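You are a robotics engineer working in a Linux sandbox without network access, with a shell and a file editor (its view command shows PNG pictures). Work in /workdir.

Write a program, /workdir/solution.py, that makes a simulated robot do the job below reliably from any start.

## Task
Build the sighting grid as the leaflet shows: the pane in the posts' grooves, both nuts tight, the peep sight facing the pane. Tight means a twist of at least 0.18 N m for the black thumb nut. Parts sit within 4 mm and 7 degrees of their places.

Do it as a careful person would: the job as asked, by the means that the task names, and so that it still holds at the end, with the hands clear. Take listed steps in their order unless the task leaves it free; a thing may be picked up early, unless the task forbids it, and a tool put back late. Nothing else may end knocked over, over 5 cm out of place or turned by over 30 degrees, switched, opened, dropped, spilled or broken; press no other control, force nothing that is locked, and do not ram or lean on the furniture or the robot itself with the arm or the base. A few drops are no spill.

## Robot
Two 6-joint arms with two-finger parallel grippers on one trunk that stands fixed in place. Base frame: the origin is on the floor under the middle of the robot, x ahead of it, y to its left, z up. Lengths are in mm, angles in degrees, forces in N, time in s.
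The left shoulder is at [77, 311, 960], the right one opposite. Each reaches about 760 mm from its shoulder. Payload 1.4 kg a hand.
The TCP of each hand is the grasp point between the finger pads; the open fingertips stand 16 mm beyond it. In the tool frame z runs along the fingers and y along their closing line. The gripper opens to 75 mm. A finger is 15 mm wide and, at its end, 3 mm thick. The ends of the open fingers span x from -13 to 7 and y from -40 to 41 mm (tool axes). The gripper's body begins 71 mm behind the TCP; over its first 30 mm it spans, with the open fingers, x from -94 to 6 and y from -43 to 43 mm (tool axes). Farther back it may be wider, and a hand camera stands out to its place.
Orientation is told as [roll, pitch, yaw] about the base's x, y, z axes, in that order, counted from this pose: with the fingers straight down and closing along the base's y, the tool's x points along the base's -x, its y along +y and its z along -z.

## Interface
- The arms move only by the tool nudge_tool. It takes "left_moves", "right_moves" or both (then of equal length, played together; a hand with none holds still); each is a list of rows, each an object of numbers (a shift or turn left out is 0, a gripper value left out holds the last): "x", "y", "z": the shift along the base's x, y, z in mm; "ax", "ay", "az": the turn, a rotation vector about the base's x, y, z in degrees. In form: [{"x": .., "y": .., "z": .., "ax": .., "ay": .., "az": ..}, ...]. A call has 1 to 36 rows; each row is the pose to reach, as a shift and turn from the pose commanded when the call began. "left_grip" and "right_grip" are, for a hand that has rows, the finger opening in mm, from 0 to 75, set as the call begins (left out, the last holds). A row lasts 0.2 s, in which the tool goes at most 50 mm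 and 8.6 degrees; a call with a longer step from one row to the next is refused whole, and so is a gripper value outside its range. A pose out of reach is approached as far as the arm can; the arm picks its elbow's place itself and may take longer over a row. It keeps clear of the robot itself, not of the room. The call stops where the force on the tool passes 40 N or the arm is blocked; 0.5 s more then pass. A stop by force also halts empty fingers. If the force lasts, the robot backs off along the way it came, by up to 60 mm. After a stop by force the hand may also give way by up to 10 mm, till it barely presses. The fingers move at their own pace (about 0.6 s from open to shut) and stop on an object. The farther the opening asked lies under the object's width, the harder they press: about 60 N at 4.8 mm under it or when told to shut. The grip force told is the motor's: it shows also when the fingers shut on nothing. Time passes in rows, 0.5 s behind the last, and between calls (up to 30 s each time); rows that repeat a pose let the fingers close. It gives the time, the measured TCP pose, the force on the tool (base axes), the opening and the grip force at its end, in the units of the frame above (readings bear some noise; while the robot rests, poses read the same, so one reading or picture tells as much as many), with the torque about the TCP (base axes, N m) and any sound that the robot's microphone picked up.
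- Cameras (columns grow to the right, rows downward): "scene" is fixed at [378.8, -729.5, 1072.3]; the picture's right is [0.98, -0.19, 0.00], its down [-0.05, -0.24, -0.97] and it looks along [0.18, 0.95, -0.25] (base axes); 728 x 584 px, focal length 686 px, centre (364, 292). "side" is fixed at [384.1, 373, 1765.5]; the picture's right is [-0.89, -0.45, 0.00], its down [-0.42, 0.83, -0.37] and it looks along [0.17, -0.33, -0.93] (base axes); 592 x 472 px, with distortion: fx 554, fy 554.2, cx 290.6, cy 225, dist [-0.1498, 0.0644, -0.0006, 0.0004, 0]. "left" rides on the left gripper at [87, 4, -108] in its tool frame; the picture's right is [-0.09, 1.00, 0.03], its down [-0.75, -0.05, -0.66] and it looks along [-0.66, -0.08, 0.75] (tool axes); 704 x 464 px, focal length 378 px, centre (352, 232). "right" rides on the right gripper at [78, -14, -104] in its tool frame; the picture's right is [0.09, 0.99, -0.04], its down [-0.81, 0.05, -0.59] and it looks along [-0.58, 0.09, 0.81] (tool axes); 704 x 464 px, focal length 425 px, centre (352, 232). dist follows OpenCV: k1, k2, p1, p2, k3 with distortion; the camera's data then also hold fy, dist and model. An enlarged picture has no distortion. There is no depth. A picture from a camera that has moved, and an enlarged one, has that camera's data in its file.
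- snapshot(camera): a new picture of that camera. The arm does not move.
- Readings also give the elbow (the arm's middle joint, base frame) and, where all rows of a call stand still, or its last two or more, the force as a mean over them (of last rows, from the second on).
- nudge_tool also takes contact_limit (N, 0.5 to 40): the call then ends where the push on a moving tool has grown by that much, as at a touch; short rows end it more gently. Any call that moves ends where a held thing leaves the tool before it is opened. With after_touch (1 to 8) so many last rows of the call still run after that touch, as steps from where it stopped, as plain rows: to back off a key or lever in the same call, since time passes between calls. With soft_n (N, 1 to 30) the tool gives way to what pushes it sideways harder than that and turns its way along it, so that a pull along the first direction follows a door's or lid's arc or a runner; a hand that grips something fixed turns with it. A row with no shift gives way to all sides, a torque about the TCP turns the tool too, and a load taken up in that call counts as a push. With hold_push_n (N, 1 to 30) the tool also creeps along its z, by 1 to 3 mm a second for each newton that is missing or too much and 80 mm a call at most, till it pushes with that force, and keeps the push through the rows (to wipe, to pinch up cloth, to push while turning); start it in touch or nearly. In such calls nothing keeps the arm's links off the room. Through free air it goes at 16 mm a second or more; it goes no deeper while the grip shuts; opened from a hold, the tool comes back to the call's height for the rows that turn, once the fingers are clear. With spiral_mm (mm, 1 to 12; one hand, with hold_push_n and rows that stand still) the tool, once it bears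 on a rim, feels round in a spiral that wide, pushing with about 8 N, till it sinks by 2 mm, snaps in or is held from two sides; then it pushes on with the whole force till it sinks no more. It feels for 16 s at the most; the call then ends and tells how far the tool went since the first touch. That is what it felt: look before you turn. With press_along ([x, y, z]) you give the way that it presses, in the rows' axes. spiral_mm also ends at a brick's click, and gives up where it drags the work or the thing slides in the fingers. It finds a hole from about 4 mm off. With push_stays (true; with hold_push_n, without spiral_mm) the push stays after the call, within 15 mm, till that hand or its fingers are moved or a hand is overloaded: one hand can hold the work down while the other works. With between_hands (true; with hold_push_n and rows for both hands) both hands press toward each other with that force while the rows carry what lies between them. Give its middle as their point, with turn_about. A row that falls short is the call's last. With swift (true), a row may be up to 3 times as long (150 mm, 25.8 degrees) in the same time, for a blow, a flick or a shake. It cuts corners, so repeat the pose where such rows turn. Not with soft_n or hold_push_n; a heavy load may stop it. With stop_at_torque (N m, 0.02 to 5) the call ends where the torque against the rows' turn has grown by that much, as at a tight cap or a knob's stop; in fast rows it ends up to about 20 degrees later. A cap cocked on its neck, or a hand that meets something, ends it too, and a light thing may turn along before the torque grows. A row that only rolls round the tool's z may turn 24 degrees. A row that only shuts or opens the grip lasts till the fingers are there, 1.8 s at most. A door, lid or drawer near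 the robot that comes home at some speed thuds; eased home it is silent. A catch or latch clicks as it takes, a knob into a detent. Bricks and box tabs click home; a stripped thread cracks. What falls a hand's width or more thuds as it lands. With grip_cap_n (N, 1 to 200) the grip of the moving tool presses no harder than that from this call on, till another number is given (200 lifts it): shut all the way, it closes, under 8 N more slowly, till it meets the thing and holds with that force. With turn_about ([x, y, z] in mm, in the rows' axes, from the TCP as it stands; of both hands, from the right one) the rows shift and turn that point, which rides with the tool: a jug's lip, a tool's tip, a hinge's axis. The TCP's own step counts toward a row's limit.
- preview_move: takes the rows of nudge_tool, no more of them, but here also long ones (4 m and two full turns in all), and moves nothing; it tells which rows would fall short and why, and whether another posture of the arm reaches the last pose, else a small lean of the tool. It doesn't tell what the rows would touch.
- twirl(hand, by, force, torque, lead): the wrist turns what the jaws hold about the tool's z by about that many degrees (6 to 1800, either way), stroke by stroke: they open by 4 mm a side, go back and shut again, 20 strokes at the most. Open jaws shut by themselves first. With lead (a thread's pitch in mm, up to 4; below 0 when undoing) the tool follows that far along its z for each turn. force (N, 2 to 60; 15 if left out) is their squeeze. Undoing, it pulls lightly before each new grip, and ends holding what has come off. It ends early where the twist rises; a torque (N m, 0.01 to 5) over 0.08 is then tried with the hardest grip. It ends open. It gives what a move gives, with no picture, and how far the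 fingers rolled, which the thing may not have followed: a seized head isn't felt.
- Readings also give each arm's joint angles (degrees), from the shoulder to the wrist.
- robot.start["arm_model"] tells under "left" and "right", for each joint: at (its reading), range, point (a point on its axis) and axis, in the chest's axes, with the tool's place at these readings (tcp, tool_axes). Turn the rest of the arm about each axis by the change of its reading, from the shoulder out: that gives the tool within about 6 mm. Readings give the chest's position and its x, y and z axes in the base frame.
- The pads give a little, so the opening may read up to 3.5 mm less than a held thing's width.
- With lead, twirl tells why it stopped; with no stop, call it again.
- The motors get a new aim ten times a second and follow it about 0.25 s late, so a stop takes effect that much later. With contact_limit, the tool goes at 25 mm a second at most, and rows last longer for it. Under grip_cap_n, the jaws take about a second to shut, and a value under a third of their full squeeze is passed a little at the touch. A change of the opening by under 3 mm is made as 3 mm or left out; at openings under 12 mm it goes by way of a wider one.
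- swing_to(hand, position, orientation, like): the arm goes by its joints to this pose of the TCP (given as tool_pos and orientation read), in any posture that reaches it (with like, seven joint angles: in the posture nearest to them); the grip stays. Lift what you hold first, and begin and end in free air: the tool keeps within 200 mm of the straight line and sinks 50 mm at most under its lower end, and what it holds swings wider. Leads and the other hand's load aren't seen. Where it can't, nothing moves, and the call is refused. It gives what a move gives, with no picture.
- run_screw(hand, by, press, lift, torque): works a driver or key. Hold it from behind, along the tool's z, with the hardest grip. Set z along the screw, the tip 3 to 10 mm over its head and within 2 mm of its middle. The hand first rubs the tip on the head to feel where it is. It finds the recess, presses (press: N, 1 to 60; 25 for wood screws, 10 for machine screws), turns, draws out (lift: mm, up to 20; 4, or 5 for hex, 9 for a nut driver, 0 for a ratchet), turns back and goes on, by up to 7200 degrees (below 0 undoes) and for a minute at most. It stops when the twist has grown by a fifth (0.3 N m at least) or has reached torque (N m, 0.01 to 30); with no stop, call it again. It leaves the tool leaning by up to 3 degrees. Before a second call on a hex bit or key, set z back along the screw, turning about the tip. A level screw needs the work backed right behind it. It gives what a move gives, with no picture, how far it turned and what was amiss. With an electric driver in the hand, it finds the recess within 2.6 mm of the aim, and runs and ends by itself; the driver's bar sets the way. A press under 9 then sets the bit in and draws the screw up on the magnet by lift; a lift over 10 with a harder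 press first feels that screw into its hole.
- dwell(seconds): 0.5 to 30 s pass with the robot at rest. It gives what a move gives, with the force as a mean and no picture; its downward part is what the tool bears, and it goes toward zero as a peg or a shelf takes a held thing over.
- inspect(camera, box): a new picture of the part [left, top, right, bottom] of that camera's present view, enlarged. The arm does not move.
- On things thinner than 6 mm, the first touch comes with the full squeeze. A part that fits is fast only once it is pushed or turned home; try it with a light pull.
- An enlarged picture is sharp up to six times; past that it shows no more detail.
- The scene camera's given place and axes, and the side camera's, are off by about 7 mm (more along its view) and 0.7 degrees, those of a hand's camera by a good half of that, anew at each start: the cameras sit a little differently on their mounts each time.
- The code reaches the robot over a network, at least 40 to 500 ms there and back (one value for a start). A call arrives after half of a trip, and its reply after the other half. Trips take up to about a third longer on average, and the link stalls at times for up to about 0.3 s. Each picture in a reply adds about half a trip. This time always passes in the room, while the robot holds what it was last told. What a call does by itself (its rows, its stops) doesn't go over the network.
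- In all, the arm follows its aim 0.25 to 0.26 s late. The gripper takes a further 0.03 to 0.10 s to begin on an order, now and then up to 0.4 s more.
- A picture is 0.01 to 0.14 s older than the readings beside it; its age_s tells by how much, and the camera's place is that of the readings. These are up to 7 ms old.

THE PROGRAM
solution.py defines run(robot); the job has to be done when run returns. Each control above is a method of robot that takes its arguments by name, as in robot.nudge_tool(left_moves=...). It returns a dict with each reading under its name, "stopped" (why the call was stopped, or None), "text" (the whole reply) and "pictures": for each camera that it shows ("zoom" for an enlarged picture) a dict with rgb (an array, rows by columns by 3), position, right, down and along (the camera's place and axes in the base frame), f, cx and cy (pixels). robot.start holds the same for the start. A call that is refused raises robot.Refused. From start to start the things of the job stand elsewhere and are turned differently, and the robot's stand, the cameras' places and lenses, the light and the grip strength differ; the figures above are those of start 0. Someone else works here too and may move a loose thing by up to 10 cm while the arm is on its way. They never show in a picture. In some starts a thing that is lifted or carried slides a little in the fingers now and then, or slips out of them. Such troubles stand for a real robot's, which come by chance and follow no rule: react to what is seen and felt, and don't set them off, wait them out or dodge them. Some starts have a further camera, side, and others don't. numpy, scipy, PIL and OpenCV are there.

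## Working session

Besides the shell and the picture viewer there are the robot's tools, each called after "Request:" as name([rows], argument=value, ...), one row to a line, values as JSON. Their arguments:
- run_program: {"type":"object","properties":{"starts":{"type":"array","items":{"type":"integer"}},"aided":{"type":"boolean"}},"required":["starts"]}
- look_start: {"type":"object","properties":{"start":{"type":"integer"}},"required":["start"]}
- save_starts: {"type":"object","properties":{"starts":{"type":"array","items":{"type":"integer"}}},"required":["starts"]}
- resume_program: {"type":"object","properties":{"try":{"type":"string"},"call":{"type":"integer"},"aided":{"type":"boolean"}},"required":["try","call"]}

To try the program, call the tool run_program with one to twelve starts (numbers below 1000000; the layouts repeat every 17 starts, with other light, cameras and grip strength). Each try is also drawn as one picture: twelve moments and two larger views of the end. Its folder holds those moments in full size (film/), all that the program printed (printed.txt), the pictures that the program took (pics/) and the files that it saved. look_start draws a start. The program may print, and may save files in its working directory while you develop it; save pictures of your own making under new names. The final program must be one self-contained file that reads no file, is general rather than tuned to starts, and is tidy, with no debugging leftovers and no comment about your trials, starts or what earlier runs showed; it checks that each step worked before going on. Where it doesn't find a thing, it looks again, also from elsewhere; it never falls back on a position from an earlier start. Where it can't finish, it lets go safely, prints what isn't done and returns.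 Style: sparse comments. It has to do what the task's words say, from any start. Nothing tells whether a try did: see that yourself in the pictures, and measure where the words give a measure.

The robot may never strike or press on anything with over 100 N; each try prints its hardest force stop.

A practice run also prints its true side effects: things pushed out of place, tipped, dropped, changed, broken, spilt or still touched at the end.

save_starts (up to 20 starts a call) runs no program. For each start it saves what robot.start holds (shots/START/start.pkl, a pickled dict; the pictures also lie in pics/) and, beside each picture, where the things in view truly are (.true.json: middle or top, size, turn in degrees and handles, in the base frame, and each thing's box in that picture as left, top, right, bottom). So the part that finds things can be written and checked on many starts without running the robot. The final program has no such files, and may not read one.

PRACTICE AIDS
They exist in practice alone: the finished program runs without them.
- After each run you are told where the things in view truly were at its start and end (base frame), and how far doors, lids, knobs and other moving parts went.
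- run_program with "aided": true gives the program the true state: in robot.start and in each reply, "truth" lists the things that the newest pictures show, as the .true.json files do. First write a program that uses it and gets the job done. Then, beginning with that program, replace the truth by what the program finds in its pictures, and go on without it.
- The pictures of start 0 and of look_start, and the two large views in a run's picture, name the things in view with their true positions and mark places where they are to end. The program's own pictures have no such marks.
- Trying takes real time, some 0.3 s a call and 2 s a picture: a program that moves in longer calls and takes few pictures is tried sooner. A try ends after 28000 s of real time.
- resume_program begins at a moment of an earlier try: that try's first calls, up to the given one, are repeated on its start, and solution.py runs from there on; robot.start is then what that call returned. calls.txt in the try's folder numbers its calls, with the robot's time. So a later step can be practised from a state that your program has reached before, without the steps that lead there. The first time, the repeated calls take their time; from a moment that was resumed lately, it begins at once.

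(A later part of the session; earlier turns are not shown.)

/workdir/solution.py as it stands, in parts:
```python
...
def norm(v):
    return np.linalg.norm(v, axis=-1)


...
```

```bash
cd /workdir; python3 - <<'P'
import numpy as np
D={3010:[(431,0,747,-98),(489,67,820,-100),(469,-79,820,79),(479,-6,812,83),(480,-6,876,-98),(380,7,769,173),(380,7,806,-99),(469,-79,891,8),(489,67,891,64)],
3011:[(411,34,757,-90),(459,107,830,-93),(459,-40,830,87),(459,34,822,90),(459,34,885,-91),(359,34,778,90),(358,34,816,-90),(459,107,901,133),(459,-40,901,52)],
3012:[(370,143,752,-89),(416,218,824,-91),(419,70,824,88),(417,145,817,92),(418,145,880,92),(318,142,773,-89),(317,142,810,91),(419,70,896,0),(416,218,896,0)],
3013:[(542,-91,753,-104),(571,-175,825,73),(607,-31,825,-107),(589,-103,818,76),(588,-104,881,-104),(492,-78,774,76),(491,-78,812,-104),(571,-175,897,0),(607,-31,897,0)],
3014:[(480,-21,742,82),(422,-87,815,79),(444,59,815,-101),(433,-13,807,82),(433,-14,871,-98),(532,-28,764,-10),(532,-28,801,80),(422,-87,886,0),(444,59,886,0)],
3015:[(551,3,754,-107),(618,61,826,-109),(576,-81,826,70),(598,-10,819,74),(597,-10,882,-107),(501,19,775,73),(501,18,812,-105),(618,61,898,0),(576,-81,898,0)],
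3016:[(397,36,754,-88),(442,112,827,-91),(447,-36,827,89),(444,38,819,92),(444,38,883,-89),(344,35,776,2),(344,35,813,-88),(442,112,898,0),(447,-36,898,0)],
3017:[(435,157,757,-69),(453,243,830,-72),(506,105,830,108),(479,175,822,-69),(480,175,886,-69),(386,139,779,110),(386,138,816,-69),(506,105,901,0),(453,243,901,0)],
3018:[(476,-81,747,-106),(543,-24,820,-107),(501,-165,820,71),(522,-94,812,74),(523,-96,876,-106),(427,-66,769,75),(427,-66,806,-104),(501,-165,891,0),(543,-24,891,0)],
3019:[(457,-3,755,-95),(498,-81,827,82),(511,67,827,-98),(504,-7,820,85),(504,-6,883,-95),(404,2,776,175),(404,1,814,83),(511,67,899,0),(498,-81,899,0)]}
for s,r in D.items():
    r=np.array(r,float); b=r[0]; a=np.radians(b[3]); R=np.array([[np.cos(a),np.sin(a),0],[-np.sin(a),np.cos(a),0],[0,0,1]])
    L=(r[1:,:3]-b[:3])@R.T; y=r[1:,3]-b[3]
    W=np.array([(np.sign(L[0,0])*74,48,73),(np.sign(L[1,0])*74,48,73),(0,48,65),(0,48,129),(0,-52,22),(0,-52,59),(np.sign(L[6,0])*74,48,144),(np.sign(L[7,0])*74,48,144)])
    y[:2]-=180*(L[:2,0]>0); P=np.array([360,360,180,180,90,180]); e=(y[:6]+P/2)%P-P/2
    print(s,'worst mm %.1f'%np.linalg.norm(L-W,axis=1).max(),'worst deg %.0f'%abs(e).max())
P
ls runs/060_start3013 runs/060_start3013/film; ls runs/060_start3013/pics | wc -l; cmp solution.py bak/solution058.py && echo same
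```

```text
3010 worst mm 1.6 worst deg 3
3011 worst mm 1.0 worst deg 3
3012 worst mm 1.5 worst deg 3
3013 worst mm 1.8 worst deg 3
3014 worst mm 1.4 worst deg 3
3015 worst mm 1.7 worst deg 3
3016 worst mm 1.3 worst deg 3
3017 worst mm 1.1 worst deg 3
3018 worst mm 2.0 worst deg 3
3019 worst mm 1.8 worst deg 3
runs/060_start3013:
calls.txt
film
film.png
pics
printed.txt
solution.py

runs/060_start3013/film:
00_0s.png
01_41s.png
02_115s.png
03_166s.png
04_233s.png
05_328s.png
06_499s.png
07_710s.png
08_930s.png
09_1096s.png
10_1287s.png
11_1489s.png
732
same
```

View /workdir/runs/060_start3013/film.png

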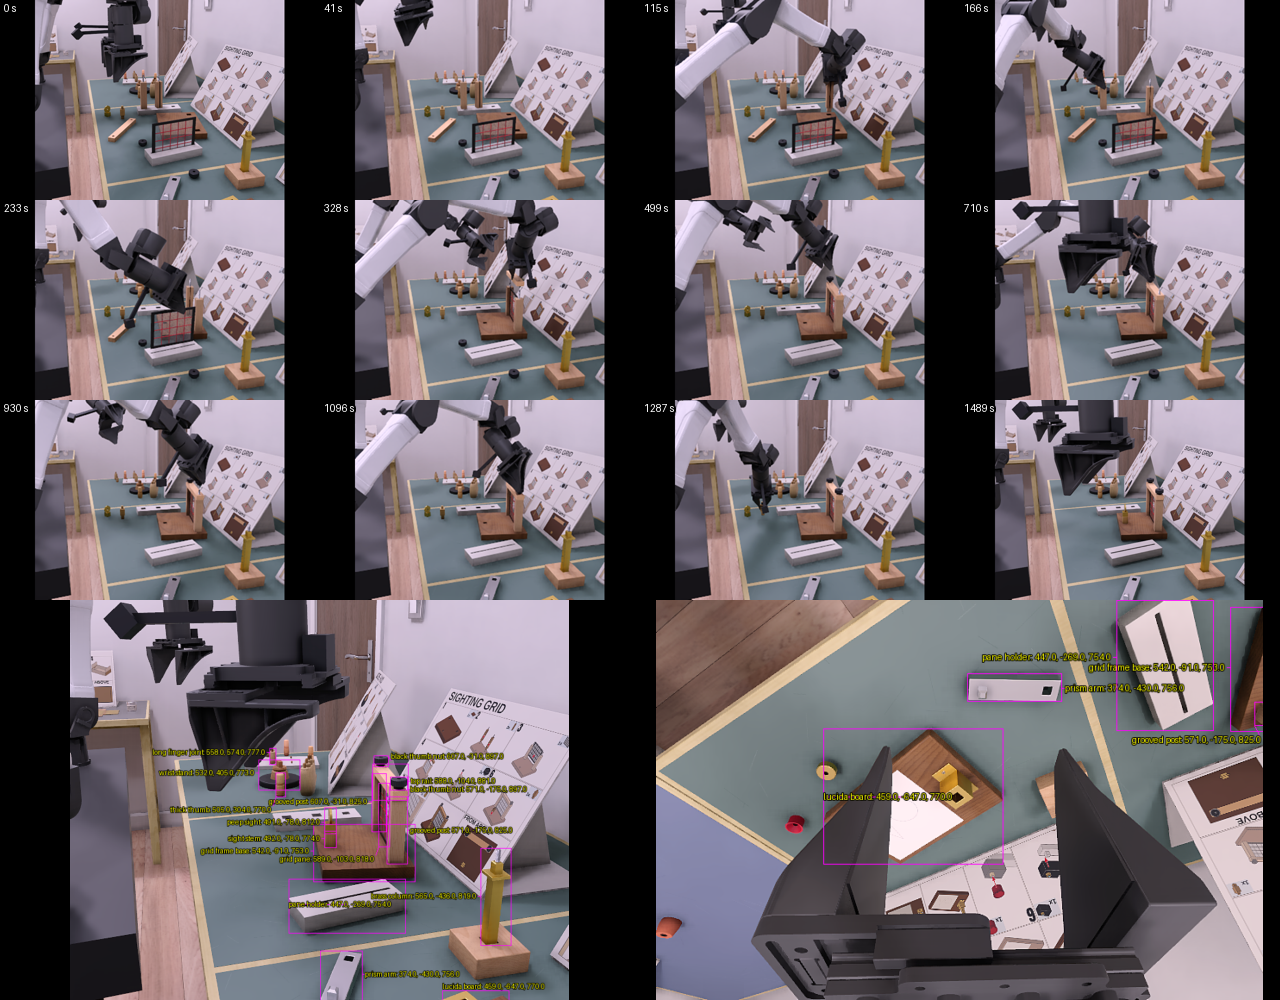

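View /workdir/runs/060_start3015/film.png

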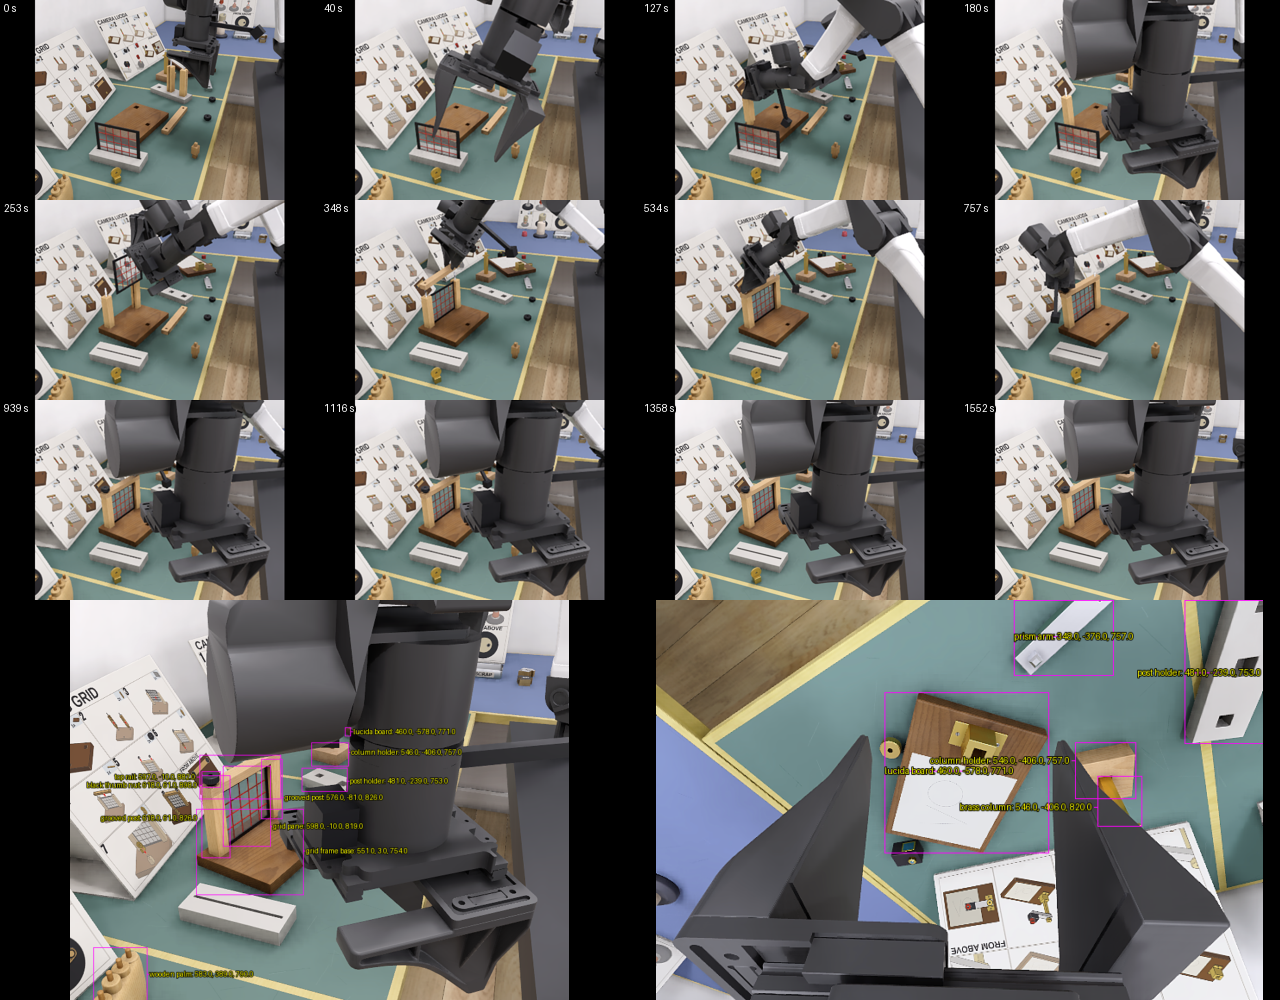

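View /workdir/runs/060_start3017/film.png

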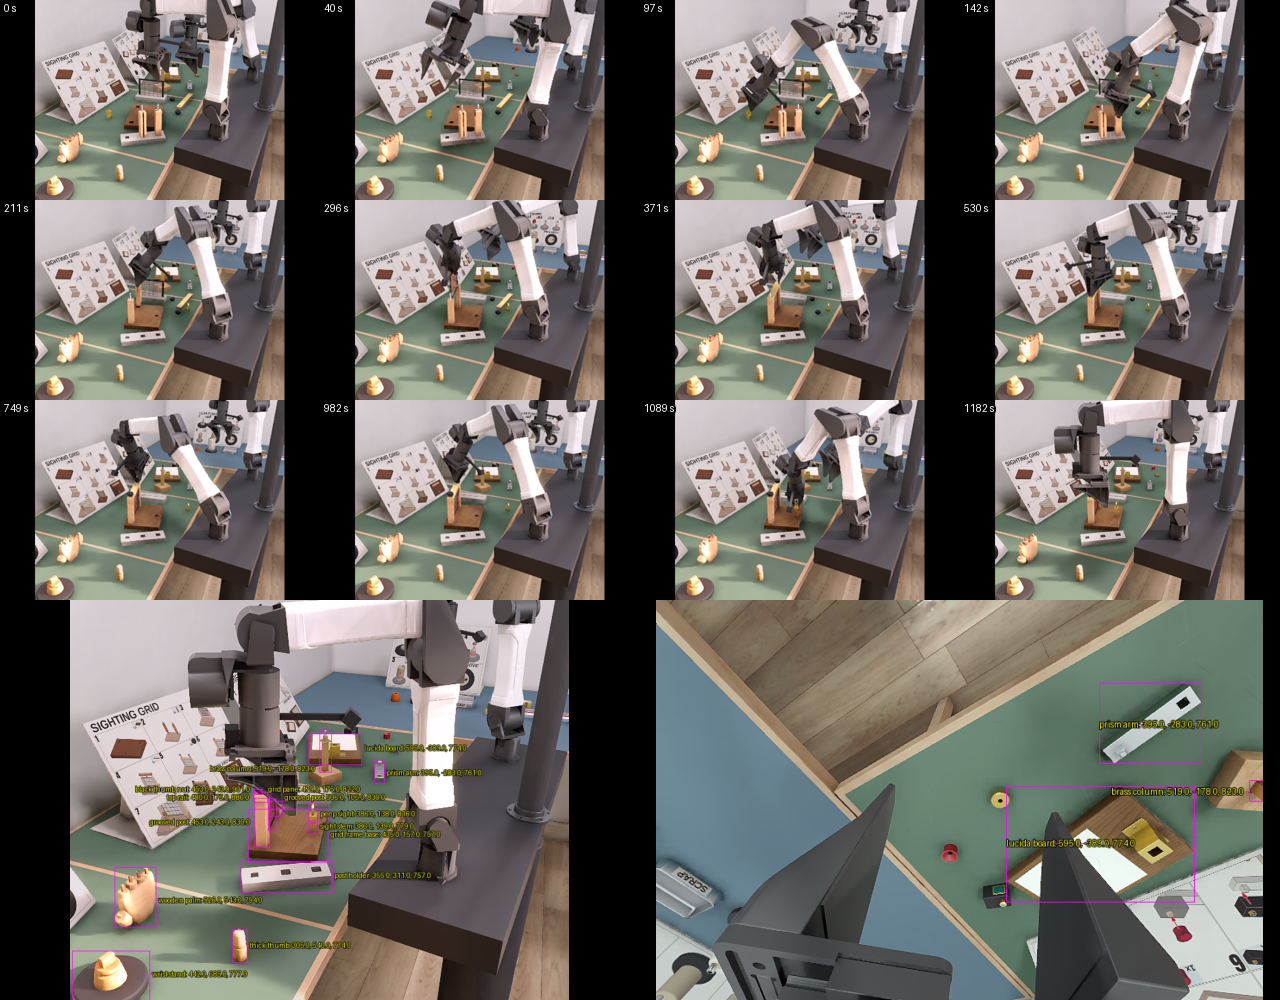

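```bash
cd /workdir && head -5 runs/060_start3013/calls.txt | cut -c1-220; for d in runs/060_start*; do echo "$d: $(grep -ciE 'left the tool|thud|crack|slip' $d/calls.txt) events; $(grep -ci torque $d/calls.txt) torque lines; $(tr '\n' ' ' < $d/printed.txt)"; done; cat runs/060_start*/calls.txt | sed -E 's/[-0-9.]+//g' | cut -c1-110 | sort | uniq -c | sort -rn | head -15; cmp solution.py runs/060_start3019/solution.py && echo "final file is the tried one"; sync
```

```text
1 4.6 s nudge_tool
2 8.8 s nudge_tool
3 9.1 s snapshot
4 9.4 s snapshot
5 13.8 s nudge_tool
runs/060_start3010: 0 events; 0 torque lines; The sighting grid is built and both nuts are tight. 
runs/060_start3011: 0 events; 0 torque lines; The sighting grid is built and both nuts are tight. 
runs/060_start3012: 0 events; 0 torque lines; The sighting grid is built and both nuts are tight. 
runs/060_start3013: 0 events; 0 torque lines; Setback: the nut is not where it was. The sighting grid is built and both nuts are tight. 
runs/060_start3014: 0 events; 0 torque lines; The sighting grid is built and both nuts are tight. 
runs/060_start3015: 0 events; 0 torque lines; Setback: the stem doesn't go in the base. The sighting grid is built and both nuts are tight. 
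runs/060_start3016: 0 events; 0 torque lines; The sighting grid is built and both nuts are tight. 
runs/060_start3017: 0 events; 0 torque lines; The sighting grid is built and both nuts are tight. 
runs/060_start3018: 0 events; 0 torque lines; The sighting grid is built and both nuts are tight. 
runs/060_start3019: 0 events; 0 torque lines; The sighting grid is built and both nuts are tight. 
   3293   s nudge_tool
   1692   s inspect
   1584   s snapshot
     24   s swing_to
final file is the tried one
```

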